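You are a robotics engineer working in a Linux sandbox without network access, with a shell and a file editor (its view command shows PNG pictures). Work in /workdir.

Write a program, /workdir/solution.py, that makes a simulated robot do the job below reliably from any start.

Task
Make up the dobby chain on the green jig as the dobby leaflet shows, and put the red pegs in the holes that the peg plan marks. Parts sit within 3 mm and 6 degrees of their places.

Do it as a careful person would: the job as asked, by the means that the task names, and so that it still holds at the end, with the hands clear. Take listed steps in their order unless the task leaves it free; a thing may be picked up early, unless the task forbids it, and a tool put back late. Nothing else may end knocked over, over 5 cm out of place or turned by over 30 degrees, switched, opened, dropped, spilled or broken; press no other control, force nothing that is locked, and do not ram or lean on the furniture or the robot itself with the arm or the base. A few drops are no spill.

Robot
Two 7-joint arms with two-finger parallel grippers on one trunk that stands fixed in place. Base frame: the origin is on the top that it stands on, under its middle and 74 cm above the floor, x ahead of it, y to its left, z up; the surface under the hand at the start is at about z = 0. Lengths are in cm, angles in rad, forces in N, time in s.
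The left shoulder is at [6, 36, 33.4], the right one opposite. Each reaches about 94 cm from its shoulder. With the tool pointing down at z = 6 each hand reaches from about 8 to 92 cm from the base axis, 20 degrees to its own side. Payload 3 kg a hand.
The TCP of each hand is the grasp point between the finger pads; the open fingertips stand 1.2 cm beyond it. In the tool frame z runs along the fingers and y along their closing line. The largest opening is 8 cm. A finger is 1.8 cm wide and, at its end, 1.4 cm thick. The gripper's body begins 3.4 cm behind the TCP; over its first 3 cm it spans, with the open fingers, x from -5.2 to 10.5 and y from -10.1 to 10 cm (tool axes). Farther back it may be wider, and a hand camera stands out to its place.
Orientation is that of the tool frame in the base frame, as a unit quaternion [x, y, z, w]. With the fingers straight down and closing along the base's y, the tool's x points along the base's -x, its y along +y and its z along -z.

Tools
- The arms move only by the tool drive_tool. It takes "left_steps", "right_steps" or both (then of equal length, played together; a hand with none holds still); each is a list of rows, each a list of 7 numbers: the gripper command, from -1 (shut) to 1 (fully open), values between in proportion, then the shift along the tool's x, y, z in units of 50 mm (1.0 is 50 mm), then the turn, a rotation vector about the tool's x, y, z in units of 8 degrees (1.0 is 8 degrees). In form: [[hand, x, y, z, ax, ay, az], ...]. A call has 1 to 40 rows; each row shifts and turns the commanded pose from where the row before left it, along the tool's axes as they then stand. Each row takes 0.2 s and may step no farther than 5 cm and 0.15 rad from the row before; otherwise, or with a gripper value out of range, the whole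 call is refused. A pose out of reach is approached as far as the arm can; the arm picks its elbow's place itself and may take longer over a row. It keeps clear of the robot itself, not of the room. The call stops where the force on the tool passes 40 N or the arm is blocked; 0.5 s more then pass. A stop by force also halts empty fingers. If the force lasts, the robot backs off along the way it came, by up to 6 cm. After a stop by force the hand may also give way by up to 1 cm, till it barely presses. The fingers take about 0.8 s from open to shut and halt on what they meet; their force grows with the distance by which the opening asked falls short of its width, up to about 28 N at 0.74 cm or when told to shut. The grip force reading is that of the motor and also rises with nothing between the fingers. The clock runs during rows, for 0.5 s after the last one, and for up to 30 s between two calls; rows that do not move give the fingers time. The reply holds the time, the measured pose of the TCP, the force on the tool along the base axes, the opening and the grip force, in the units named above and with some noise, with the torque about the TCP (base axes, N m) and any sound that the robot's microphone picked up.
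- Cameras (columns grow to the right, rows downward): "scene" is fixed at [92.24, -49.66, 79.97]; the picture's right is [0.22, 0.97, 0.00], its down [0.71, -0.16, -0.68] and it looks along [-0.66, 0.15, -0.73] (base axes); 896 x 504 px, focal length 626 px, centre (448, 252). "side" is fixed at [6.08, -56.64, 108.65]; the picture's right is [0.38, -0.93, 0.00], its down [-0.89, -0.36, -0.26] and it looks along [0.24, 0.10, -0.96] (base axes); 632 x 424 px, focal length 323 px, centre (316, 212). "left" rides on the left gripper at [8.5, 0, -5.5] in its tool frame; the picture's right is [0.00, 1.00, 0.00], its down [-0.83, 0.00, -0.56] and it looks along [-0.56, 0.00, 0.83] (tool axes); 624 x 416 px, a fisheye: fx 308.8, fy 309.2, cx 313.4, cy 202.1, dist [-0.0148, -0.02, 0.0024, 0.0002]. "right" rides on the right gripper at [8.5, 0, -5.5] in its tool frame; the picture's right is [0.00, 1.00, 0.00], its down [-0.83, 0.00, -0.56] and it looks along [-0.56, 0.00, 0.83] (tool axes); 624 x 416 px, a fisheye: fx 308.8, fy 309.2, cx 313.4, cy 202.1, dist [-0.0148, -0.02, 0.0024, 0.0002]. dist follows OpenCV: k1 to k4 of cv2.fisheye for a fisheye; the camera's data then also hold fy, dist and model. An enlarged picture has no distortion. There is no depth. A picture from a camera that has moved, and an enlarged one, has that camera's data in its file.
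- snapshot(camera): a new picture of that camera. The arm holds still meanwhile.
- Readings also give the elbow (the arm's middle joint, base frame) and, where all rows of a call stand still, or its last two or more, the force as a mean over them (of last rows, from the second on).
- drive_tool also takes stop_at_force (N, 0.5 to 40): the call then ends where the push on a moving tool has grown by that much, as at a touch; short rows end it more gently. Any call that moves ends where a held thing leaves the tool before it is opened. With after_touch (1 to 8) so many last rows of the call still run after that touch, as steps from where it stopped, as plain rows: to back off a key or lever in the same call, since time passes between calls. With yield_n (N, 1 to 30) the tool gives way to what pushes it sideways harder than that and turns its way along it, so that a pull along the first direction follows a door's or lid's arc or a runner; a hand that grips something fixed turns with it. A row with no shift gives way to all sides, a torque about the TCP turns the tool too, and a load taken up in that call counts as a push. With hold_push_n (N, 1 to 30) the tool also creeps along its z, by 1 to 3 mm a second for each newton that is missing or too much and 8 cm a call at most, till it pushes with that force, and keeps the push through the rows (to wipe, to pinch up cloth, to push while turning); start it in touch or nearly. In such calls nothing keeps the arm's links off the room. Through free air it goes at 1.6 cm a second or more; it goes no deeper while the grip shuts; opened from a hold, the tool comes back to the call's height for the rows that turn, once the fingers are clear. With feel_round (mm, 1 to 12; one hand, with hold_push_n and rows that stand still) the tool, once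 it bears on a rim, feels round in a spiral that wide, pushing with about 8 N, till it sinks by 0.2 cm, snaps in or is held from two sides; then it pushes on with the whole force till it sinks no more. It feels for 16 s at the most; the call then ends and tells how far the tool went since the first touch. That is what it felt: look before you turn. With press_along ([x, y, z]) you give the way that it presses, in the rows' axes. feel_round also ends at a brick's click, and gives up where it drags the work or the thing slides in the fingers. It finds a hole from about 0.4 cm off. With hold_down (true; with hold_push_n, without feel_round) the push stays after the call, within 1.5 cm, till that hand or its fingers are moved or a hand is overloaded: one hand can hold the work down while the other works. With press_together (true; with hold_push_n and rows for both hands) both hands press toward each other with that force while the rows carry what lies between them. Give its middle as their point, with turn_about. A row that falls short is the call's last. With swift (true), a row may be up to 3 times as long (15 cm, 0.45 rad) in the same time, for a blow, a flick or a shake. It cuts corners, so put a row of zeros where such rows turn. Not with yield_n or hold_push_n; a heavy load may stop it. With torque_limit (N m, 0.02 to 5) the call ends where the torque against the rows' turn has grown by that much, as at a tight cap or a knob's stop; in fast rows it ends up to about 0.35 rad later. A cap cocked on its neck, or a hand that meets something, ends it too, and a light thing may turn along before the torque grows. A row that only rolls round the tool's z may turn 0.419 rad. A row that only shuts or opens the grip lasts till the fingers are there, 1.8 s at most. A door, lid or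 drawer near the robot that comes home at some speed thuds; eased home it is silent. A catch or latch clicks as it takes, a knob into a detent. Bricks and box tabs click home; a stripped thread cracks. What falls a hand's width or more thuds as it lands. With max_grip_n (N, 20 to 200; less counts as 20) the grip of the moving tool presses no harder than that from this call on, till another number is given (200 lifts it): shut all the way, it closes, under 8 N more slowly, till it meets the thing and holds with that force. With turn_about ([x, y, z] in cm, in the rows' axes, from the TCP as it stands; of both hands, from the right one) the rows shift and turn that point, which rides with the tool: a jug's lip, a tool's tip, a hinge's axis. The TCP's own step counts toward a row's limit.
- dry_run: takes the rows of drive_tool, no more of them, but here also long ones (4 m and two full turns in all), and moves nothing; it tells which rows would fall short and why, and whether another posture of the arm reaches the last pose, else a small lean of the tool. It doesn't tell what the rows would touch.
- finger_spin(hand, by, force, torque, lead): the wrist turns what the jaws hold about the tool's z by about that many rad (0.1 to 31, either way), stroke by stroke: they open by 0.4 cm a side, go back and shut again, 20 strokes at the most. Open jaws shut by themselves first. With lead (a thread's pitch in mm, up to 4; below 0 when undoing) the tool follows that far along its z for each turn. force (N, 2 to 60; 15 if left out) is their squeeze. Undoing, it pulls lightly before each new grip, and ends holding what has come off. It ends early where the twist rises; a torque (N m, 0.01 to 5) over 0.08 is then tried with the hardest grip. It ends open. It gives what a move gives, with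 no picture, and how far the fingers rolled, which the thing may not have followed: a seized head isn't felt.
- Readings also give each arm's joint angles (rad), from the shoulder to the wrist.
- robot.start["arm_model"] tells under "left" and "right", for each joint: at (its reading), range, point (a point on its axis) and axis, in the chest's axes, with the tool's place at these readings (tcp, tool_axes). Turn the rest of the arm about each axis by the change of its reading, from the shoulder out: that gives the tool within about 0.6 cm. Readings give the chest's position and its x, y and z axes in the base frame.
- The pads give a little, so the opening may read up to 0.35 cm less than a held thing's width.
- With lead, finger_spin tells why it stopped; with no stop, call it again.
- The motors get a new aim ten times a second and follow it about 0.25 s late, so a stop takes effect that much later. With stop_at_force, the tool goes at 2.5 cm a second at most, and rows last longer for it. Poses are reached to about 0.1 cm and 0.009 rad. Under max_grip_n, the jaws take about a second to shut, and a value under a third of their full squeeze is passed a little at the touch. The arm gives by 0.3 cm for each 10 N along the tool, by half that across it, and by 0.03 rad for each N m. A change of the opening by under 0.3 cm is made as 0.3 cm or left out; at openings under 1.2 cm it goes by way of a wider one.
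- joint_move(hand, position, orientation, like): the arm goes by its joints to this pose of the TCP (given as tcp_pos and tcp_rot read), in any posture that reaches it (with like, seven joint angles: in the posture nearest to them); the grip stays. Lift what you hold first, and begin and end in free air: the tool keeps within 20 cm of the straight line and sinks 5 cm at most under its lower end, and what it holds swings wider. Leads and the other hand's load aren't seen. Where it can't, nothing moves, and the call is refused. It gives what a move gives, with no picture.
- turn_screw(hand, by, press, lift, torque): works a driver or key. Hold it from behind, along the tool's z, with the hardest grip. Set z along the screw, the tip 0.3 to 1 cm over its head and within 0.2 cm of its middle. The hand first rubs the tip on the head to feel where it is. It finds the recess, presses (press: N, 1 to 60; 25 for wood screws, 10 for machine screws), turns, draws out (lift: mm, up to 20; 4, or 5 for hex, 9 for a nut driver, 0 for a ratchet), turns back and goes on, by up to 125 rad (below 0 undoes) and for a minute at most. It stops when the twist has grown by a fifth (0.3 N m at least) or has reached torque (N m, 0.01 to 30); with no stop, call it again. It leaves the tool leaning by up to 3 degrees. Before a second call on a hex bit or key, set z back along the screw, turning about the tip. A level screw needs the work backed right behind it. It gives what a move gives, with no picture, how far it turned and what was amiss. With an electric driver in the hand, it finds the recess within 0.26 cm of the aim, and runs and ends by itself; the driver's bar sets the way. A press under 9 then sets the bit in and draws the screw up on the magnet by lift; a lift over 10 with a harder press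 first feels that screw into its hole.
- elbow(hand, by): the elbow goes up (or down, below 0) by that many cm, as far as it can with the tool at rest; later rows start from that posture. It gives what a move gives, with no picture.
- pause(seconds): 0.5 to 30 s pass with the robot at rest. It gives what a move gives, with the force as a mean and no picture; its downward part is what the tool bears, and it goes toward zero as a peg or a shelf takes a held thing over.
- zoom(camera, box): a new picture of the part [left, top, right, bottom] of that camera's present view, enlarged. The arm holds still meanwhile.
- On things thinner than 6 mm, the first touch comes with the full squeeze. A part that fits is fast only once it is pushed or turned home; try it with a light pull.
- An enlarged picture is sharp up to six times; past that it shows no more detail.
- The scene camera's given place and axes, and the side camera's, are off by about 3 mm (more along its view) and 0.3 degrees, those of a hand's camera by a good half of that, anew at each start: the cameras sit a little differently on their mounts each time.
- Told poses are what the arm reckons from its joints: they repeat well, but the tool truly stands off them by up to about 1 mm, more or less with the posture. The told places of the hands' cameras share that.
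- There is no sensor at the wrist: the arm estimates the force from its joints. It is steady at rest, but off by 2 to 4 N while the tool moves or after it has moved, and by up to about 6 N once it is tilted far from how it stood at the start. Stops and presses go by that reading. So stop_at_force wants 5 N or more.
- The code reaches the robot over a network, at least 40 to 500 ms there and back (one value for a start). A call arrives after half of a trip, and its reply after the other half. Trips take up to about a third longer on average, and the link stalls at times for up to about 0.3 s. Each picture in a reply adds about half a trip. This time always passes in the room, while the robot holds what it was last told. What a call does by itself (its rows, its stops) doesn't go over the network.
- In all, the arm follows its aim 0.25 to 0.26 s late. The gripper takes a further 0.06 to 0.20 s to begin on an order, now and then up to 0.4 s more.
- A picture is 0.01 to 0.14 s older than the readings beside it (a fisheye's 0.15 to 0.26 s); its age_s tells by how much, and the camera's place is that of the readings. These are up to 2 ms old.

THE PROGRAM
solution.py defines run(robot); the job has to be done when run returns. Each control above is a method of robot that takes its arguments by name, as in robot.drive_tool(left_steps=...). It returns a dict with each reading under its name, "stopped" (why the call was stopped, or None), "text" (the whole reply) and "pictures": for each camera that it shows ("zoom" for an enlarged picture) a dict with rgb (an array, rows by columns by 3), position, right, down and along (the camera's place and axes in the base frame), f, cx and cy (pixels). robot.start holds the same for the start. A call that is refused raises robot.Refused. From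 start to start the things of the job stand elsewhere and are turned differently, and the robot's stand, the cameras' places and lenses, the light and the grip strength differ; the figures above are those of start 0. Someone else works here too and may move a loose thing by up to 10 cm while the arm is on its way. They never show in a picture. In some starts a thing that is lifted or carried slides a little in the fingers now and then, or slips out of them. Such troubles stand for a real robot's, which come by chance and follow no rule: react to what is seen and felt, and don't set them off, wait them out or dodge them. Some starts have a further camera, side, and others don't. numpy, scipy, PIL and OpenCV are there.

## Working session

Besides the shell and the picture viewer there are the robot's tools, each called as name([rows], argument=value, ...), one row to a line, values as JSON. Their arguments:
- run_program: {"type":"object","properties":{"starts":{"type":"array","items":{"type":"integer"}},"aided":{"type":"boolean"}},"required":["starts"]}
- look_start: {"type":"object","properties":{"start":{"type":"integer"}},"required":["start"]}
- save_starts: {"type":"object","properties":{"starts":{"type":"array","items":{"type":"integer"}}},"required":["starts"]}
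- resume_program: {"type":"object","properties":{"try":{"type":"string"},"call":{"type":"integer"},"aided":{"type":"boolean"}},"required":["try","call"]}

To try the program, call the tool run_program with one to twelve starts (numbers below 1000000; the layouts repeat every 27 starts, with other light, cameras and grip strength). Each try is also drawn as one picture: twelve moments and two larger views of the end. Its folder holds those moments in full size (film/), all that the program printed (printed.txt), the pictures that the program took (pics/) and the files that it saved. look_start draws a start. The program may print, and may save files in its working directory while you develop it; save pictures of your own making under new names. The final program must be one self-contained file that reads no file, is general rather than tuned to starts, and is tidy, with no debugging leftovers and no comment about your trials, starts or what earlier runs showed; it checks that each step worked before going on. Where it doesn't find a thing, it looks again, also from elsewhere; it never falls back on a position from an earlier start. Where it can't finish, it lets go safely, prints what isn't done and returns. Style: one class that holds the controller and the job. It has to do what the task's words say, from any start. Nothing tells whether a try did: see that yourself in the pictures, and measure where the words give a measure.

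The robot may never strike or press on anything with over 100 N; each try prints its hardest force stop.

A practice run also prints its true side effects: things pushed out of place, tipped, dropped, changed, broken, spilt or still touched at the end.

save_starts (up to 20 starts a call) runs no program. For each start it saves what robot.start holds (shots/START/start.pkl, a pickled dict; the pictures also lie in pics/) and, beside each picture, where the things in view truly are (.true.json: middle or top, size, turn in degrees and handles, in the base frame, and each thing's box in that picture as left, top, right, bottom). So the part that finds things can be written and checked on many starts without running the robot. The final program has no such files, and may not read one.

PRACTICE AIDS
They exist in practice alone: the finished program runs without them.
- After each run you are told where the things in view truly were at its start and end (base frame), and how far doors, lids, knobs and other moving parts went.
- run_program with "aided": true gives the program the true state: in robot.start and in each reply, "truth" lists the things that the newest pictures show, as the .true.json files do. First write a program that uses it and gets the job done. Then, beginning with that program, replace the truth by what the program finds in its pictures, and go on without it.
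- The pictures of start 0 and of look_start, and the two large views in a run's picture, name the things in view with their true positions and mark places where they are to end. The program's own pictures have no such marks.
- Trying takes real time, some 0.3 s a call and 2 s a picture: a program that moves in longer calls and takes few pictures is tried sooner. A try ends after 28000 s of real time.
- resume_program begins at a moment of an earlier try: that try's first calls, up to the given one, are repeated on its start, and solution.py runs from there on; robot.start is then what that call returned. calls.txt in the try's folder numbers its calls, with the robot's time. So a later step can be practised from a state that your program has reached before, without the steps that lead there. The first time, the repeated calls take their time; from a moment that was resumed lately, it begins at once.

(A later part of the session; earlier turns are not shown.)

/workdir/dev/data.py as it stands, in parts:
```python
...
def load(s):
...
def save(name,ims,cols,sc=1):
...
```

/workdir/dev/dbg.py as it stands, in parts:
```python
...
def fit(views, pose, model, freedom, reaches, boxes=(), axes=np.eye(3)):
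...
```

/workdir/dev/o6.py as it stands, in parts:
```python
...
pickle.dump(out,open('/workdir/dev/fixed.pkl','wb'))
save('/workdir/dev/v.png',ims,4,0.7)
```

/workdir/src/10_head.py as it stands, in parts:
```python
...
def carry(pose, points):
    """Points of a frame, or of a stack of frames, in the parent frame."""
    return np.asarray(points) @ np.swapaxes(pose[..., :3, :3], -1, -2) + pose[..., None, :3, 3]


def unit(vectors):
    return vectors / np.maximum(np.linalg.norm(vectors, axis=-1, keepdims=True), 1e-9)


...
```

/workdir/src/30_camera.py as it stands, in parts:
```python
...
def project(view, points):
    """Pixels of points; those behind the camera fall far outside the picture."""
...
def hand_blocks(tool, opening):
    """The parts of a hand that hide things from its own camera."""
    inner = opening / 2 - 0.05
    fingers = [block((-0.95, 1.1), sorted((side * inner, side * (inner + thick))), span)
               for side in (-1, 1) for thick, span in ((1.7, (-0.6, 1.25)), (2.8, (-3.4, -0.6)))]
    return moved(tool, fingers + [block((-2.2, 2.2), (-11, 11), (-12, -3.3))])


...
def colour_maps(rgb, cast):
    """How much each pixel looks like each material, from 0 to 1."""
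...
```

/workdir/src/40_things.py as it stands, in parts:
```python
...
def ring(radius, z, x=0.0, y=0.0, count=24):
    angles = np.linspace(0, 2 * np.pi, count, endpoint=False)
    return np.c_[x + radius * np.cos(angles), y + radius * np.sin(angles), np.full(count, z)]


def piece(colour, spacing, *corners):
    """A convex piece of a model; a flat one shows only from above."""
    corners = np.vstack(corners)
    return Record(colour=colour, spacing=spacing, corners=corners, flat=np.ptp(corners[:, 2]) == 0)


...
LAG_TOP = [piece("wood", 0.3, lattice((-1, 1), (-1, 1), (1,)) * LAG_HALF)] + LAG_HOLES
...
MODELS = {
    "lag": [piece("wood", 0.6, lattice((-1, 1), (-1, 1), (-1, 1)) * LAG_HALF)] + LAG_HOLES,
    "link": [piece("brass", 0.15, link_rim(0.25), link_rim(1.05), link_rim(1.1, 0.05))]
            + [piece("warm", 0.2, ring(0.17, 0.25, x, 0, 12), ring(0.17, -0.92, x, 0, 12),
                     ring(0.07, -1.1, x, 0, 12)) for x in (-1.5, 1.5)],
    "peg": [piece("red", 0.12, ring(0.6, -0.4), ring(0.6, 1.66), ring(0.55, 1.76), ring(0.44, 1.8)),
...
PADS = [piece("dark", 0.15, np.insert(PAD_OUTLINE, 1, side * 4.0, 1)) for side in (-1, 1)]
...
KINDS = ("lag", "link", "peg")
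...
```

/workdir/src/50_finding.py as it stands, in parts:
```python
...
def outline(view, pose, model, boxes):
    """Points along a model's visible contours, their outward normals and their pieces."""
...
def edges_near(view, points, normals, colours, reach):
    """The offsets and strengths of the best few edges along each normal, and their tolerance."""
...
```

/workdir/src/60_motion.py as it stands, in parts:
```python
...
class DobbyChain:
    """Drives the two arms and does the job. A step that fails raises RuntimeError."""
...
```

View /workdir/runs/015_start22/film.png

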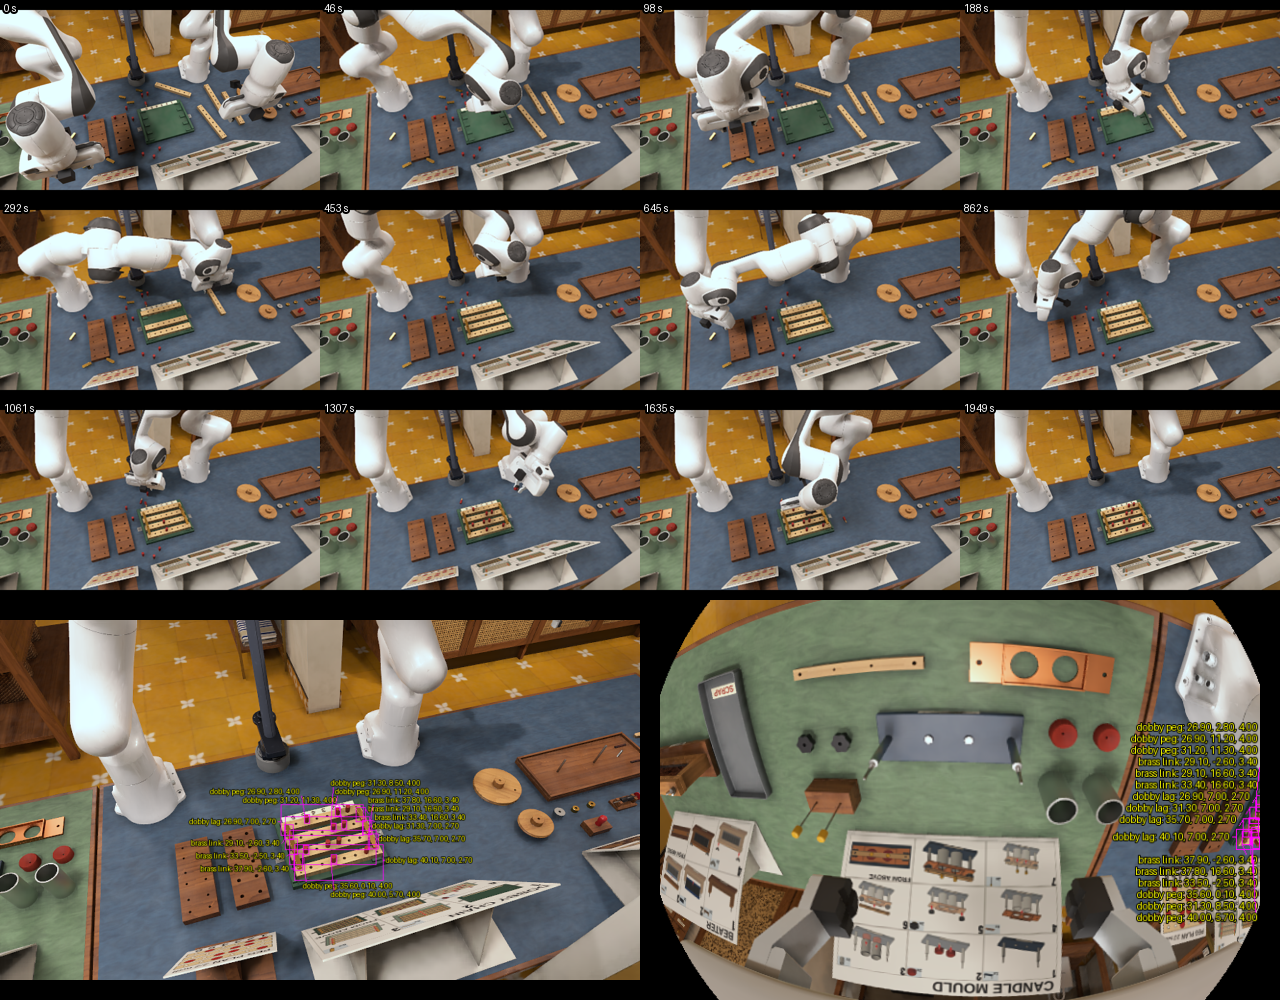

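```bash
cd /workdir && cat > dev/lg.sh <<'EOF'
#!/bin/bash
# lg.sh run from to : log lines between call numbers, without chatter
awk -v a=$2 -v b=$3 '/^\[/{n=substr($1,2)+0} n>=a&&n<=b' /workdir/runs/$1/dbg.txt | grep -v -E "^(left|right)_|\] (gauge|sight|pick) $" | sed -E 's/stopped in row ([0-9]+) \((left|right) hand\): the force on the tool changed.*/TOUCH r\1/; s/ +/ /g' | cut -c1-${4:-170}
EOF
chmod +x dev/lg.sh; dev/lg.sh 015_start16 203 305 | grep -v joint
```

```text
[208] fit link q0.41 n66 moved [0.05 0.03 0. ] [0. 0. 0.3] | err [ 0.04 -0.08 0.16] tyaw 86.0 ttilt 0
[209] drive right 1 [ 27.27 -72.11 11.59] w 4.8 F [-0.2 0.9 -1.2] t 334.1 
[210] drive right 2 [ 27.34 -72.01 6.83] w 4.8 F [ 1.5 -0.5 -0.9] t 335.3 
[211] drive right 10 {'stop_at_force': 8} [ 27.34 -72.04 2.97] w 4.8 F [-0.9 0.2 -1. ] t 338.0 
[212] drive right 1 [ 27.34 -72.04 2.98] w 3.89 F [-1. 0.1 -0.7] t 339.7 
[213] drive right 3 [ 27.32 -71.99 6.75] w 3.89 F [ 0.5 -1.5 -0.6] t 341.0 
[214] drive right 4 [ 27.24 -72.15 11.64] w 3.89 F [ 0. -1.5 -2.1] t 342.6 
[216] fit link q0.59 n66 moved [0.1 0.15 0.21] [-0.52 1.63 -1.36] | err [0.17 0.17 0.38] tyaw 85.0 ttilt 0
[216] gauge done 0.1s tool in part [-0.12 -0.24 1.51] z[ 0.02 0.27 -0.96] yaw92.0
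[216] insert [ 37.96 -23.46 3.35] right w4.0 pitch16 gap0.48 tool [ 38.09 -23.22 4.86] z[-0.02 -0.27 -0.96] yaw-88.1
[220] fit link q0.58 n68 moved [ 0.01 0.03 -0.15] [-0.24 0.03 0.34] | err [-0.06 -0.1 0.23] tyaw -89.0 ttilt 2
[220] gauge done 0.0s tool in part [-0.12 -0.2 1.66] z[ 0.02 0.26 -0.96] yaw91.7
[220] fit top q0.67 n80 moved [-0.05 0.08 0.09] [ 0. 0. -0.02] 
[220] fit top q0.77 n82 moved [-0.03 0.13 0.12] [0. 0. 0.06] 
[220] sight done 0.1s target-place [-0.04 0.1 0.11] held-target [ 0.02 -0.05 6.17]
[221] drive right 1 [ 38.06 -23.18 8.96] w 3.89 F [-0.8 -2.7 1.6] t 351.3 
[222] drive right 4 {'stop_at_force': 10} [ 38.09 -23.19 7.02] w 3.89 F [ 0.3 -0.7 1.1] t 352.9 
[224] fit link q0.56 n64 moved [-0.01 -0.01 0.1 ] [ 0.39 0.39 -0.21] | err [-0.05 -0.12 0.36] tyaw -89.0 ttilt 2
[224] gauge done 0.0s tool in part [-0.12 -0.23 1.57] z[ 0.02 0.27 -0.96] yaw91.8
[224] fit top q0.65 n64 moved [-0.06 0.11 0.08] [ 0. 0. -0.02] 
[224] fit top q0.75 n59 moved [-0.04 0.16 0.12] [0. 0. 0.12] 
[224] sight done 0.2s target-place [-0.06 0.13 0.1 ] held-target [ 0.04 -0.1 2.01]
[225] drive right 3 {'stop_at_force': 8} [ 37.98 -23.09 6.62] w 3.89 F [-0.1 -1.4 1.5] t 356.1 
[226] drive right 10 {'stop_at_force': 8} [ 38.02 -23.04 6.61] w 3.89 F [ 0. -0.9 2. ] t 357.4 TOUCH r3
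[227] drive right 1 {'stop_at_force': 10} [ 38.01 -23.14 6.92] w 3.89 F [ 0.2 -1.4 -0.4] t 358.4 
[229] fit link q0.56 n66 moved [-0.02 -0.03 0.04] [ 0.39 -0.23 0.03] | err [-0.03 -0.08 0.38] tyaw -89.0 ttilt 1
[229] gauge done 0.0s tool in part [-0.14 -0.27 1.53] z[ 0.02 0.28 -0.96] yaw91.8
[229] fit top q0.65 n64 moved [-0.07 0.1 0.08] [ 0. 0. -0.03] 
[229] fit top q0.74 n64 moved [-0.05 0.15 0.11] [0. 0. 0.09] 
[229] sight done 0.1s target-place [-0.06 0.13 0.1 ] held-target [-0.03 -0.05 1.93]
[230] drive right 2 {'stop_at_force': 8} [ 38.02 -23.03 6.62] w 3.89 F [ 0.7 -2.2 0.5] t 361.3 
[231] drive right 10 {'stop_at_force': 8} [ 38.02 -23.03 6.59] w 3.89 F [ 0.1 -1.5 0.3] t 362.6 TOUCH r3
[232] drive right 4 {'feel_round': 4} [ 37.85 -23.29 5.26] w 3.89 F [-0.3 -0.5 1.2] t 366.8 stopped in row 4 (right hand): it sank and bears again, or is held from two si
[233] drive right 1 [ 37.85 -23.29 5.25] w 4.38 F [-0.1 -0.3 -0.1] t 368.0 
[234] drive right 3 [ 37.8 -23.32 9.03] w 4.38 F [ 0.4 -0.9 0.1] t 369.3 
[235] drive right 2 [ 38.11 -23.16 11.35] w 4.38 F [-0.7 -2.7 1.1] t 370.5 
[236] drive right 1 [ 38.12 -23.16 11.34] w 7.98 F [-1.1 -2.5 0.9] t 371.9 
[238] fit link q0.41 n66 moved [-0.08 -0.11 0.25] [0. 0. 1.2] | err [ 0.02 -0.04 0.3 ] tyaw -88.0 ttilt 0
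[238] insert done 0.5s True
[238] next_pick link
[238] next_pick done 1.9s [ 13.2 -63.76 1.3 ] z[0. 0. 1.] yaw63.1 right w1.15 pitch15 gap1.00 tool [ 13.16 -63.83 3.07] z[ 0.12 0.23 -0.97] yaw63.1
[241] fit link q0.62 n62 moved [-0. 0.03 0. ] [0. 0. 0.1] | err [-0.01 -0.02 0.2 ] tyaw -27.0 ttilt 0
[242] drive right 1 [ 13.16 -63.85 11.54] w 2.48 F [-0.3 0.2 -1. ] t 382.5 
[243] drive right 2 [ 13.13 -63.79 6.89] w 2.48 F [ 1. -1.1 0.8] t 383.6 
[244] drive right 10 {'stop_at_force': 8} [ 13.17 -63.76 3.11] w 2.48 F [ 0.8 -0.3 -1.1] t 386.4 
[245] drive right 1 [ 13.16 -63.76 3.12] w 1.09 F [ 0.7 -0.2 -1.2] t 387.7 
[246] drive right 3 [ 13.22 -63.82 6.77] w 1.09 F [-0.3 -1.8 -0.4] t 389.1 
[247] drive right 4 [ 13.14 -63.86 11.6 ] w 1.09 F [ 0.4 -0.4 -1.3] t 390.8 
[249] fit link q0.50 n35 moved [0.1 0.15 0.17] [ 2.38 -1.22 -0. ] | err [0.08 0.05 0.34] tyaw -27.0 ttilt 0
[249] gauge done 0.1s tool in part [-0.15 0.03 1.66] z[ 0.21 -0. -0.98] yaw0.1
[249] insert [ 37.93 -42.66 3.35] right w1.15 pitch12 gap0.85 tool [ 38.08 -42.69 5.01] z[-0.21 0. -0.98] yaw180.0
[253] fit link q0.55 n33 moved [-0.04 0. 0.01] [0. 0.4 0. ] | err [-0.11 0.05 0.35] tyaw 90.0 ttilt 3
[253] gauge done 0.0s tool in part [-0.18 0.03 1.65] z[ 0.2 -0. -0.98] yaw0.1
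[253] fit top q0.63 n108 moved [0.02 0.04 0.09] [0. 0. 0.23] 
[253] fit top q0.58 n73 moved [0.02 0.1 0.1 ] [0. 0. 0.2] 
[253] sight done 0.2s target-place [0.05 0.07 0.1 ] held-target [-0.1 -0.06 6.3 ]
[254] drive right 2 [ 38.22 -42.62 8.9 ] w 1.09 F [-1. -1.2 -0.6] t 399.5 
[255] drive right 4 {'stop_at_force': 10} [ 38.08 -42.62 7.08] w 1.09 F [ 0.3 -0.8 -0.1] t 401.1 
[257] fit link q0.49 n33 moved [-0.03 0.03 0.07] [-0.01 0.4 0. ] | err [-0.23 0.04 0.41] tyaw 91.0 ttilt 3
[257] gauge done 0.0s tool in part [-0.2 0.07 1.58] z[ 0.2 -0. -0.98] yaw0.1
[257] fit top q0.61 n93 moved [0. 0.08 0.1 ] [0. 0. 0.26] 
[257] fit top q0.52 n38 moved [0.01 0.13 0.11] [0. 0. 0.05] 
[257] sight done 0.1s target-place [0.03 0.11 0.1 ] held-target [-0.1 -0.01 2.06]
[258] drive right 3 {'stop_at_force': 8} [ 38.18 -42.62 6.77] w 1.09 F [-1.4 -0.7 6.1] t 404.3 
[259] drive right 11 {'stop_at_force': 8} [ 38.28 -42.62 6.67] w 1.09 F [-0.4 0. 0.5] t 405.8 TOUCH r4
[260] drive right 1 {'stop_at_force': 10} [ 38.02 -42.67 6.95] w 1.09 F [-0.2 -0.6 -0.1] t 406.9 
[262] fit link q0.48 n36 moved [-0.08 -0.02 0.05] [-0.05 3.82 0. ] | err [-0.25 0.08 0.43] tyaw 91.0 ttilt 0
[262] gauge done 0.0s tool in part [-0.17 0.04 1.55] z[ 0.13 -0. -0.99] yaw0.1
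[262] fit top q0.61 n92 moved [0.02 0.06 0.1 ] [0. 0. 0.26] 
[262] fit top q0.53 n38 moved [0.02 0.12 0.1 ] [0. 0. 0.06] 
[262] sight done 0.1s target-place [0.05 0.09 0.1 ] held-target [-0.23 -0.05 1.98]
[263] drive right 3 {'stop_at_force': 8} [ 38.2 -42.6 6.75] w 1.09 F [-1.9 -0.8 7.1] t 410.0 
[264] drive right 11 {'stop_at_force': 8} [ 38.25 -42.58 6.62] w 1.09 F [-1. -1.4 -0.7] t 411.4 TOUCH r3
[265] drive right 4 {'feel_round': 4} [ 37.85 -42.6 5.29] w 1.09 F [0.4 0. 3.5] t 418.2 stopped in row 4 (right hand): it sank and bears again, or is held from two sides;
[266] drive right 1 [ 37.85 -42.6 5.29] w 1.7 F [ 1.5 -0.1 0.6] t 419.4 
[267] drive right 3 [ 37.76 -42.59 9.11] w 1.7 F [ 0.5 -2. 0.4] t 420.7 
[268] drive right 2 [ 38.23 -42.73 11.46] w 1.7 F [ 0.2 -0.9 1. ] t 421.9 
[269] drive right 1 [ 38.23 -42.72 11.44] w 7.97 F [ 0.1 -0.9 0.9] t 423.5 
[271] fit link q0.49 n60 moved [-0.12 0.01 0.16] [0. 0. 0.14] | err [0.06 0.04 0.21] tyaw 91.0 ttilt 0
[271] insert done 0.5s True
[271] next_pick link
[271] next_pick done 2.0s [ 37.64 -81.61 1.26] z[0. 0. 1.] yaw131.1 right w1.15 pitch15 gap1.00 tool [ 37.69 -81.67 3.03] z[-0.17 0.19 -0.97] yaw131.1
[274] fit link q0.42 n62 moved [0.06 0.12 0. ] [ 0. 0. -0.] | err [0.1 0.02 0.16] tyaw 41.0 ttilt 0
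[275] drive right 1 [ 37.7 -81.67 11.54] w 2.43 F [-0.5 0. -0.8] t 432.9 
[276] drive right 2 [ 37.77 -81.56 6.88] w 2.43 F [ 0.7 -0.2 -0.2] t 434.1 
[277] drive right 10 {'stop_at_force': 8} [ 37.78 -81.55 3.03] w 2.43 F [-0.2 -0.5 1.7] t 436.9 
[278] drive right 1 [ 37.78 -81.54 3.04] w 1.09 F [-0.2 -0.4 1.7] t 438.2 
[279] drive right 3 [ 37.72 -81.57 6.78] w 1.09 F [-0.3 -0.8 -0.3] t 439.6 
[280] drive right 4 [ 37.76 -81.64 11.56] w 1.09 F [-0.8 0.1 -0.1] t 441.1 
[282] fit link q0.49 n34 moved [-0.08 0.19 0.18] [2.29 1.99 0.01] | err [-0.01 0.17 0.34] tyaw 41.0 ttilt 0
[282] gauge done 0.1s tool in part [-0.21 0.04 1.62] z[ 0.2 -0. -0.98] yaw0.4
[282] insert [ 33.56 -23.45 3.35] right w1.15 pitch12 gap0.79 tool [ 33.77 -23.49 4.97] z[-0.2 0. -0.98] yaw-179.7
[286] fit link q0.53 n34 moved [-0.03 0.01 0.03] [0. 0.43 0. ] | err [-0.26 0.03 0.39] tyaw 90.0 ttilt 3
[286] gauge done 0.0s tool in part [-0.22 0.04 1.59] z[ 0.2 -0. -0.98] yaw0.4
[286] fit top q0.68 n89 moved [-0.04 0.07 0.11] [0. 0. 0.11] 
[286] fit top q0.69 n72 moved [-0.04 0.1 0.12] [0. 0. 0.06] 
[286] sight done 0.1s target-place [-0.05 0.08 0.11] held-target [ 0.03 -0.1 6.32]
[287] drive right 2 [ 33.73 -23.44 8.86] w 1.09 F [-0.2 -1. -0.4] t 449.5 
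[288] drive right 4 {'stop_at_force': 10} [ 33.73 -23.4 7.03] w 1.09 F [ 0. -1.4 0.5] t 451.1 
[290] fit link q0.43 n29 moved [ 0.04 -0. -0.06] [ 0.01 -0.45 -0. ] | err [-0.16 0.04 0.38] tyaw 91.0 ttilt 4
[290] gauge done 0.0s tool in part [-0.2 0.04 1.64] z[ 0.2 -0. -0.98] yaw0.4
[290] fit top q0.63 n75 moved [-0.05 0.07 0.11] [0. 0. 0.04] 
[290] fit top q0.53 n36 moved [-0.02 0.08 0.09] [0. 0. 0.03] 
[290] sight done 0.1s target-place [-0.04 0.08 0.1 ] held-target [0.02 0.01 1.93]
[291] drive right 2 {'stop_at_force': 8} [ 33.72 -23.38 6.75] w 1.09 F [-0.4 -1.2 5. ] t 454.0 
[292] drive right 10 {'stop_at_force': 8} [ 33.71 -23.33 6.66] w 1.09 F [ 0.3 -1. 0.6] t 455.4 TOUCH r3
[293] drive right 1 {'stop_at_force': 10} [ 33.68 -23.46 7.07] w 1.09 F [ 0.5 -1.2 -0.9] t 456.4 
[295] fit link q0.41 n34 moved [-0.03 -0.02 0.05] [-0.01 1.24 0.01] | err [-0.15 0.07 0.37] tyaw 91.0 ttilt 0
[295] gauge done 0.0s tool in part [-0.19 0.02 1.59] z[ 0.18 -0. -0.98] yaw0.4
[295] fit top q0.65 n74 moved [-0.06 0.09 0.1 ] [0. 0. 0.04] 
[295] fit top q0.56 n36 moved [-0.03 0.1 0.08] [0. 0. 0.04] 
[295] sight done 0.1s target-place [-0.05 0.1 0.09] held-target [-0.07 -0.08 2.03]
[296] drive right 3 {'stop_at_force': 8} [ 33.82 -23.39 6.7 ] w 1.09 F [-0.4 0. -0.2] t 459.8 TOUCH r3
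[297] drive right 10 {'stop_at_force': 8} [ 33.84 -23.38 6.68] w 1.09 F [-0.8 -0.4 0.6] t 461.1 TOUCH r3
[298] drive right 4 {'feel_round': 4} [ 33.59 -23.32 5.33] w 1.09 F [-0.8 -1. -1.3] t 466.2 stopped in row 4 (right hand): it sank and bears again, or is held from two si
[299] drive right 1 [ 33.58 -23.32 5.32] w 1.7 F [-0.9 -0.9 -0.9] t 467.3 
[300] drive right 3 [ 33.63 -23.39 9.1 ] w 1.7 F [-0.1 0.2 -0.4] t 468.7 
[301] drive right 2 [ 33.75 -23.44 11.51] w 1.7 F [-1.2 -0.9 0.1] t 469.8 
[302] drive right 1 [ 33.77 -23.44 11.49] w 7.97 F [-1. -0.8 0.2] t 471.4 
[304] fit link q0.48 n60 moved [-0. 0.06 0.3 ] [0. 0. 0.25] | err [0.02 0.1 0.35] tyaw 90.0 ttilt 0
[304] insert done 0.4s True
[304] next_pick link
[304] next_pick done 1.4s [ 48.6 -77.38 1.24] z[0. 0. 1.] yaw154.3 right w1.15 pitch15 gap0.70 tool [ 48.67 -77.41 3.01] z[-0.23 0.11 -0.97] yaw154.3
```

```bash
cd /workdir && grep -n -E "!!|survey done|inspect done" runs/015_start16/dbg.txt | cut -c1-200 | head -40; grep -n -E "!!|survey done|inspect done" runs/015_start22/dbg.txt | cut -c1-200
cat > dev/d3.py <<'EOF'
exec(open('/workdir/dev/data.py').read())
exec(''.join(open(f).read() for f in sorted(glob.glob('/workdir/src/[6-8]*.py'))))
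_C={}
def runlog(name):
    if name not in _C:
        f=open(f'/workdir/runs/{name}/views.pkl','rb'); L=Record(views={},fits=[],states=[])
        while True:
            try: k,d=pickle.load(f)
            except Exception: break
            if k=='view': L.views[d['n']]=d
            elif k=='fit': L.fits.append(Record(**d))
            else: L.states.append(d)
        _C[name]=L
    return _C[name]
def view(name,n):
    v=Record(**runlog(name).views[n]); v.rgb=np.ascontiguousarray(cv2.imdecode(v.jpg,1)[...,::-1])
    v.smooth=cv2.GaussianBlur(v.rgb.astype(np.float32),(0,0),0.7); v.maps=colour_maps(v.rgb,v.cast)
    v.blocks=hand_blocks(v.tool,v.width)
    return v
def restore(name,n):
    d=[s for s in runlog(name).states if s['n']<=n][-1]; c=DobbyChain(Record(start=d['reading'])); vars(c).update(d); return c
def draw(v,pose,model,im=None,col=(0,255,255),sc=1,boxes=()):
    if im is None: im=cv2.resize(v.rgb,None,fx=sc,fy=sc,interpolation=cv2.INTER_CUBIC)
    P,N,O=outline(v,pose,model,boxes)
    for a,b in (project(v,P)+.5)*sc-.5: cv2.circle(im,(int(round(a*8)),int(round(b*8))),8,col,-1,cv2.LINE_AA,3)
    return im
def model_of(n): return LAG_TOP if n=='top' else PADS if n=='pads' else MODELS[n]
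def crop(im,c,r):
    im=cv2.copyMakeBorder(im,r,r,r,r,cv2.BORDER_CONSTANT); x,y=np.clip(np.round(c).astype(int),0,np.array(im.shape[1::-1])-2*r); return im[y:y+2*r,x:x+2*r]
EOF
cat > dev/sh.py <<'EOF'
# sh.py run n n n ... : pictures with the logged fits drawn (cyan result)
exec(open('/workdir/dev/d3.py').read())
ims=[]; name=None; sc=0.7; cols=3
for a in sys.argv[1:]:
    if '_' in a: name=a; continue
    if a[0]=='s': sc=float(a[1:]); continue
    if a[0]=='c': cols=int(a[1:]); continue
    n=int(a); v=view(name,n); im=v.rgb.copy()
    for f in runlog(name).fits:
        if n in f.views: draw(v,f.result,model_of(f.name),im,boxes=f.boxes)
    cv2.putText(im,f'{name} {n}',(3,14),0,0.55,(255,255,0),1); ims.append(im)
save('/workdir/dev/v.png',ims,min(cols,len(ims)),sc)
EOF
python3 dev/sh.py 015_start16 208 216 224 238 249 257
```

```text
45:[75] inspect done 0.7s [ 53.75 -68.12   0.8 ] z[-1.   -0.04  0.  ] yaw-87.8 
46:[75] survey done 19.0s 
592:[372] !! next_pick no loose link is to be seen
603:[399] survey done 24.3s 
644:[413] !! gauge the link can't be made out in the right hand
645:[413] !! pick the link can't be made out in the right hand
648:[415] !! set_down joint_move was refused: it found no way there; nothing moved
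671:[453] survey done 24.1s 
850:[555] !! pick the left hand was stopped on its way
857:[562] !! survey the left arm did not get where it was sent
871:[592] survey done 20.0s 
904:[602] !! pick the left hand was stopped on its way
911:[609] !! survey the left arm did not get where it was sent
926:[640] survey done 27.6s 
958:[649] !! pick the left hand was stopped on its way
966:[657] !! survey the left arm did not get where it was sent
980:[687] survey done 26.3s 
1013:[697] !! pick the left hand was stopped on its way
1030:[730] survey done 22.7s 
1062:[739] !! pick the left hand was stopped on its way
1070:[747] !! survey the left arm did not get where it was sent
46:[76] inspect done 0.8s [ 25.08 -16.84   2.75] z[0. 0. 1.] yaw0.0 
51:[85] inspect done 0.9s [19.75  0.62  0.6 ] z[-1.    0.03  0.  ] yaw178.2 
52:[85] survey done 23.9s 
359:[272] !! insert a link does not sit in its place
375:[309] inspect done 0.7s [ 25.09 -16.81   2.75] z[0. 0. 1.] yaw-0.0 
380:[318] inspect done 0.7s [16.81 -1.2   0.6 ] z[ 0.9  -0.44  0.  ] yaw-26.0 | err [0.11 0.1  0.  ] tyaw 64.0 ttilt 90
385:[327] inspect done 0.7s [19.81  0.69  0.6 ] z[-1.    0.04  0.  ] yaw177.8 
386:[327] survey done 24.1s 
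668:[469] !! insert a link does not sit in its place
686:[508] inspect done 0.8s [ 25.05 -16.87   2.75] z[0. 0. 1.] yaw-0.0 
691:[517] inspect done 0.5s [16.75 -1.29  0.6 ] z[ 0.9  -0.44  0.  ] yaw-25.9 | err [0.05 0.01 0.  ] tyaw 64.0 ttilt 90
696:[526] inspect done 0.7s [19.75  0.61  0.6 ] z[-1.    0.03  0.  ] yaw178.2 
697:[526] survey done 24.7s 
725:[531] !! pick the left hand was stopped on its way
747:[574] inspect done 0.8s [ 25.05 -16.87   2.75] z[0. 0. 1.] yaw-0.0 
752:[583] inspect done 0.7s [16.75 -1.27  0.6 ] z[ 0.9  -0.44  0.  ] yaw-25.8 | err [0.05 0.03 0.  ] tyaw 64.0 ttilt 90
757:[592] inspect done 0.7s [19.73  0.62  0.6 ] z[-1.    0.03  0.  ] yaw178.2 
758:[592] survey done 24.8s 
1113:[822] !! gauge the peg can't be made out in the left hand
1114:[822] !! hand_over the peg can't be made out in the left hand
1141:[869] inspect done 0.6s [40.69 26.79  0.6 ] z[1. 0. 0.] yaw0.1 
1146:[878] inspect done 0.7s [16.75 -1.28  0.6 ] z[ 0.9  -0.44  0.  ] yaw-25.9 | err [0.05 0.02 0.  ] tyaw 64.0 ttilt 90
1147:[878] survey done 28.7s 
1191:[893] !! gauge the peg can't be made out in the left hand
1192:[893] !! hand_over the peg can't be made out in the left hand
1223:[944] inspect done 0.6s [41.52 27.87  0.6 ] z[-0.01 -1.    0.  ] yaw-90.7 
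1228:[953] inspect done 0.6s [16.77 -1.27  0.6 ] z[ 0.9  -0.43  0.  ] yaw-25.7 | err [0.07 0.03 0.  ] tyaw 64.0 ttilt 90
1229:[953] survey done 22.5s 
1277:[972] !! gauge the peg can't be made out in the left hand
1278:[972] !! hand_over the peg can't be made out in the left hand
1307:[1021] inspect done 0.7s [38.32 27.09  0.6 ] z[-1. -0.  0.] yaw-179.8 
1312:[1030] inspect done 0.7s [16.75 -1.28  0.6 ] z[ 0.9  -0.43  0.  ] yaw-25.4 | err [0.05 0.02 0.  ] tyaw 64.0 ttilt 90
1313:[1030] survey done 28.1s 
1454:[1140] survey done 26.1s 
```

View /workdir/dev/v.png

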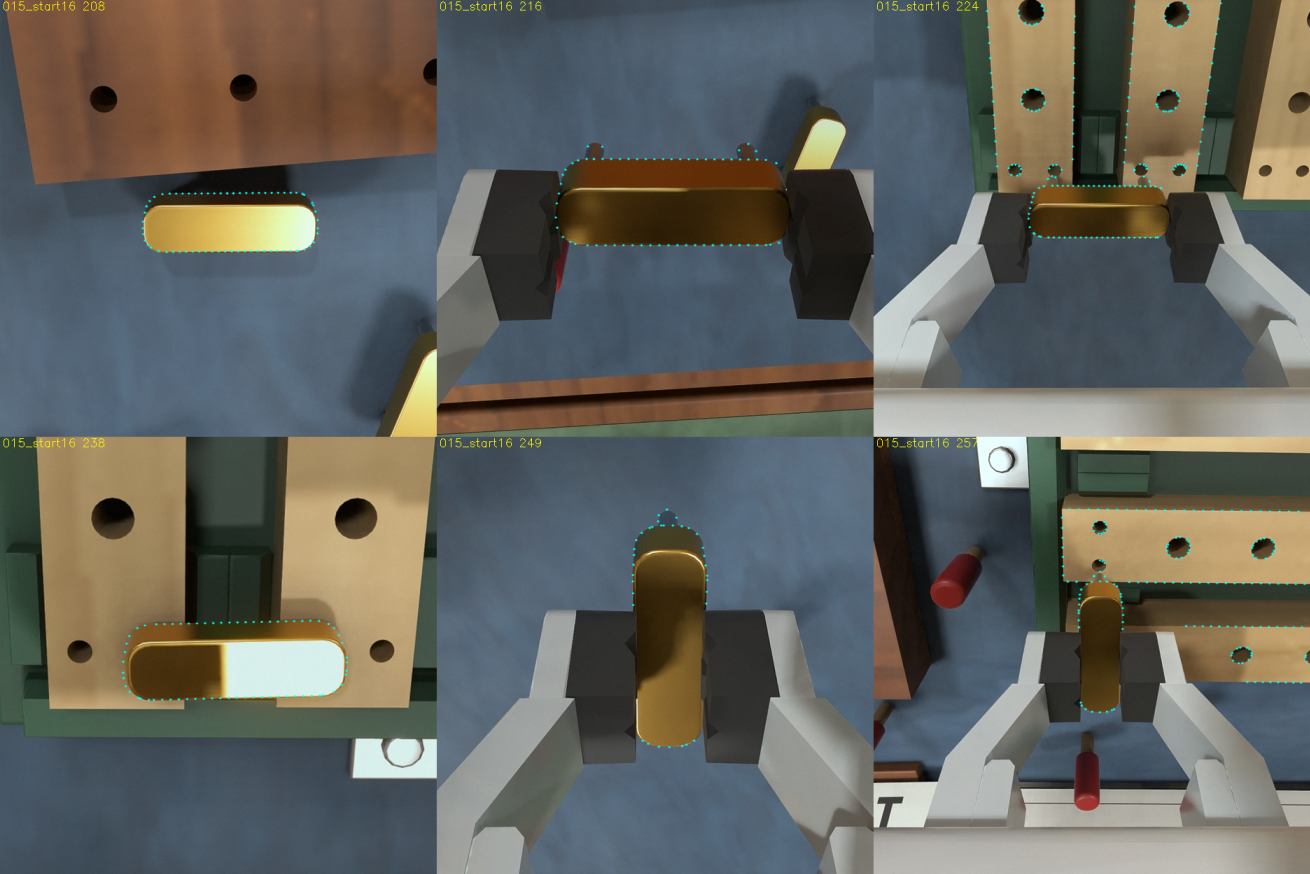

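```bash
cd /workdir && cat > dev/q1.py <<'EOF'
exec(open('/workdir/dev/d3.py').read())
NAMES = {"lag": "dobby lag", "link": "brass link", "peg": "dobby peg"}
def cases(runs,kind):
    for r in runs:
        for f in runlog(r).fits:
            if f.name==kind and len(f.views)==1:
                d=runlog(r).views[f.views[0]]
                T=[t for t in d['truth'] if t['name']==NAMES[kind] and np.linalg.norm(np.array(t['centre'])-f.result[:3,3])<1]
                if T: yield r,f,T[0],d
if __name__=='__main__':
  runs=sys.argv[1:]
  for kind in KINDS:
    G={}
    for r,f,t,d in cases(runs,kind):
        e=f.result[:3,3]-t['centre']; ray=unit(f.result[:3,3]-d['origin']); 
        if f.freedom[2]==0: continue
        key=(r[4:],d['hand'],'held w%.1f'%d['load'].width if d['load'] else 'seated')
        G.setdefault(key,[]).append(np.r_[e@d['axes'].T,e[2],np.linalg.norm(f.result[:3,3]-d['origin'])])
    print(kind,t['size'])
    for k,v in sorted(G.items()): print('  ',k,len(v),np.median(v,0),np.std(v,0)[:4])
EOF
python3 dev/q1.py 015_start16 015_start22; grep "calibrate done" runs/015_start22/dbg.txt
```

```text
lag [21.6, 2.6, 1.8]
   ('start16', 'left', 'held w2.6') 11 [-0.02  0.   -0.09  0.07 10.71] [0.03 0.04 0.03 0.02]
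   ('start16', 'left', 'seated') 3 [-0.01  0.02 -0.09  0.08 16.35] [0.03 0.01 0.02 0.01]
   ('start16', 'right', 'held w2.6') 3 [ 0.02  0.09 -0.07  0.11 10.77] [0.05 0.02 0.05 0.03]
   ('start16', 'right', 'seated') 1 [ 0.02  0.1  -0.05  0.1  16.53] [0. 0. 0. 0.]
   ('start22', 'left', 'held w2.6') 7 [ 0.    0.12 -0.03  0.08 10.95] [0.04 0.03 0.02 0.02]
   ('start22', 'left', 'seated') 2 [ 0.03  0.12 -0.03  0.08 17.16] [0.01 0.   0.05 0.02]
   ('start22', 'right', 'held w2.6') 7 [-0.01  0.09 -0.09  0.12 11.01] [0.03 0.01 0.04 0.04]
   ('start22', 'right', 'seated') 2 [-0.04 -0.   -0.13  0.11 16.47] [0.02 0.01 0.01 0.  ]
link [1.2, 4.0, 2.2]
   ('start16', 'right', 'held w1.1') 24 [ 0.07 -0.03 -0.4   0.35 11.15] [0.05 0.2  0.14 0.1 ]
   ('start16', 'right', 'held w4.0') 4 [ 0.07 -0.01 -0.38  0.37 11.2 ] [0.04 0.03 0.07 0.06]
   ('start16', 'right', 'seated') 6 [ 0.05  0.08 -0.3   0.31 16.46] [0.04 0.06 0.06 0.04]
   ('start22', 'left', 'held w1.1') 12 [ 0.02  0.   -0.35  0.32 11.05] [0.04 0.05 0.05 0.04]
   ('start22', 'left', 'seated') 3 [ 0.03  0.13 -0.26  0.29 16.45] [0.03 0.02 0.04 0.03]
   ('start22', 'right', 'held w1.1') 11 [-0.    0.07 -0.17  0.14 10.92] [0.04 0.06 0.12 0.1 ]
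   ('start22', 'right', 'seated') 3 [ 0.02  0.18 -0.38  0.41 15.49] [0.04 0.02 0.2  0.21]
peg [1.2, 1.2, 3.6]
   ('start16', 'right', 'held w1.2') 6 [ 0.06  0.05 -0.11  0.11 11.55] [0.05 0.03 0.09 0.09]
   ('start16', 'right', 'seated') 2 [ 0.08  0.08 -0.23  0.23 17.51] [0.01 0.03 0.01 0.01]
   ('start22', 'left', 'held w1.2') 17 [ 0.04  0.17  0.07  0.01 11.11] [0.03 0.07 0.16 0.12]
   ('start22', 'left', 'seated') 5 [ 0.05  0.17 -0.13  0.2  15.69] [0.02 0.01 0.05 0.03]
   ('start22', 'right', 'held w1.2') 3 [ 0.06  0.14 -0.01 -0.03 12.19] [0.04 0.06 0.16 0.13]
   ('start22', 'right', 'seated') 1 [-0.03  0.06 -0.34  0.35 17.67] [0. 0. 0. 0.]
[13] calibrate done 0.3s [-0.07 -0.1 ] [ 0.19 -0.    0.12]
[25] calibrate done 0.3s [-0.11 -0.13] [-0.07 -0.01 -0.18]
```

```bash
cd /workdir && cat > dev/q2.py <<'EOF'
exec(open('/workdir/dev/q1.py').read().split("if __name__")[0])
runs=sys.argv[1:]
bias={}
for r,f,t,d in cases(runs,'lag'):
    if f.freedom[2]: bias.setdefault((r,d['hand']),[]).append((f.result[:3,3]-t['centre'])@d['axes'].T)
bias={k:np.median(v,0) for k,v in bias.items()}
C=[(view(r,f.views[0]),f,t,bias[r,d['hand']]) for r,f,t,d in cases(runs,'link')]
C=[c for c in C if abs(c[1].result[2,2])>0.98]
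def mk(a,b,r,z0,z1,bev):
    rim=lambda z,i=0:np.vstack([ring(r-i,z,x,y,16) for x in(r-a,a-r) for y in (r-b,b-r)])
    return [piece('brass',0.1,rim(z0),rim(z1-bev),rim(z1,bev))]
p=np.array([2.0,0.575,0.45,0.25,1.1,0.05])
def support(p,pose,N): return (carry(pose,mk(*p)[0].corners)@N.T).max(0)
for it in range(4):
    A=[];b=[];W=[];names=[]
    for i,(v,f,t,bi) in enumerate(C):
        pose=f.result.copy(); pose[:3,3]=t['centre']+bi@v.axes
        if abs(t['centre'][2]-3.4)<0.06: pose[2,3]-=0.04
        m=mk(*p); ft=fit([v],pose,m,(0.1,0.1,0,0,0,1),(0.3,0.15),f.boxes,v.axes.T)
        pose=ft.pose
        P,N,O=outline(v,pose,m,f.boxes)
        if len(P)<20: continue
        off,st,tol=edges_near(v,P,N,np.array(['brass']*len(P)),0.15)
        k=(st/(1+(off/0.08)**2)).argmax(1); o=off[np.arange(len(P)),k]; s=st[np.arange(len(P)),k]
        J=np.array([(support(p+0.01*e,pose,N)-support(p,pose,N))/0.01 for e in np.eye(6)[:5]]).T
        L=np.zeros((len(P),2*len(C))); L[:,2*i:2*i+2]=N@v.axes[:2].T
        A.append(np.c_[J,L]); b.append(o); W.append(np.sqrt(s)/0.04/(1+(o/0.05)**2)*np.sqrt(20/len(P)))
        cur=(pose[:3,3]-t['centre']-bi@v.axes)@v.axes[:2].T
        R=np.zeros((2,5+2*len(C))); R[:,5+2*i:7+2*i]=np.eye(2); A.append(R); b.append(-cur); W.append(np.full(2,1/0.06))
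    A=np.vstack(A);b=np.concatenate(b);W=np.concatenate(W)
    H=(A*W[:,None]); x=np.linalg.lstsq(H,b*W,rcond=None)[0]; p[:5]+=x[:5]
    print(p.round(3).tolist(),np.sqrt(np.diag(np.linalg.pinv(H.T@H)))[:5].round(3).tolist(),len(C))
EOF
OMP_NUM_THREADS=1 python3 dev/q2.py 015_start16 015_start22;  OMP_NUM_THREADS=1 python3 dev/q2.py 015_start22 | tail -1; OMP_NUM_THREADS=1 python3 dev/q2.py 015_start16 | tail -1
```

```text
[2.001, 0.579, 0.437, 0.214, 1.11, 0.05] [0.008, 0.002, 0.016, 0.016, 0.013] 73
[2.004, 0.581, 0.431, 0.206, 1.117, 0.05] [0.008, 0.002, 0.015, 0.015, 0.013] 73
[2.008, 0.582, 0.429, 0.2, 1.118, 0.05] [0.008, 0.002, 0.015, 0.015, 0.013] 73
[2.011, 0.582, 0.431, 0.198, 1.121, 0.05] [0.008, 0.002, 0.015, 0.015, 0.013] 73
[2.001, 0.582, 0.429, 0.226, 1.13, 0.05] [0.011, 0.003, 0.021, 0.021, 0.019] 35
[2.029, 0.582, 0.434, 0.169, 1.103, 0.05] [0.012, 0.003, 0.022, 0.022, 0.018] 38
```

```bash
cd /workdir && cat > dev/q3.py <<'EOF'
exec(open('/workdir/dev/q2.py').read().split("p=np.array")[0])
ims=[]
m=mk(2.01,0.582,0.43,0.2,1.12,0.05)+MODELS['link'][1:]
for v,f,t,bi in C:
    if v.n in (216,238,249,241):
        pose=f.result.copy(); pose[:3,3]=t['centre']+bi@v.axes
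        ft=fit([v],pose,m,(0.1,0.1,0,0,0,1),(0.3,0.15),f.boxes,v.axes.T); print(v.n,ft.quality,ft.pose[:3,3]-pose[:3,3])
        im=cv2.resize((255*(v.rgb/255)**0.6).astype(np.uint8),None,fx=1.6,fy=1.6,interpolation=cv2.INTER_CUBIC)
        draw(v,ft.pose,m,im,sc=1.6); ims.append(crop(im,project(v,pose[:3,3])*1.6,300))
save('/workdir/dev/v.png',ims,2)
EOF
OMP_NUM_THREADS=1 python3 dev/q3.py 015_start16
```

```text
216 0.6504126240314779 [ 0.09  0.01 -0.01]
238 0.4400359099398806 [ 0.01 -0.01 -0.  ]
241 0.6142648189376417 [-0.01  0.02 -0.  ]
249 0.3892895274115446 [ 0.01 -0.06  0.02]
```

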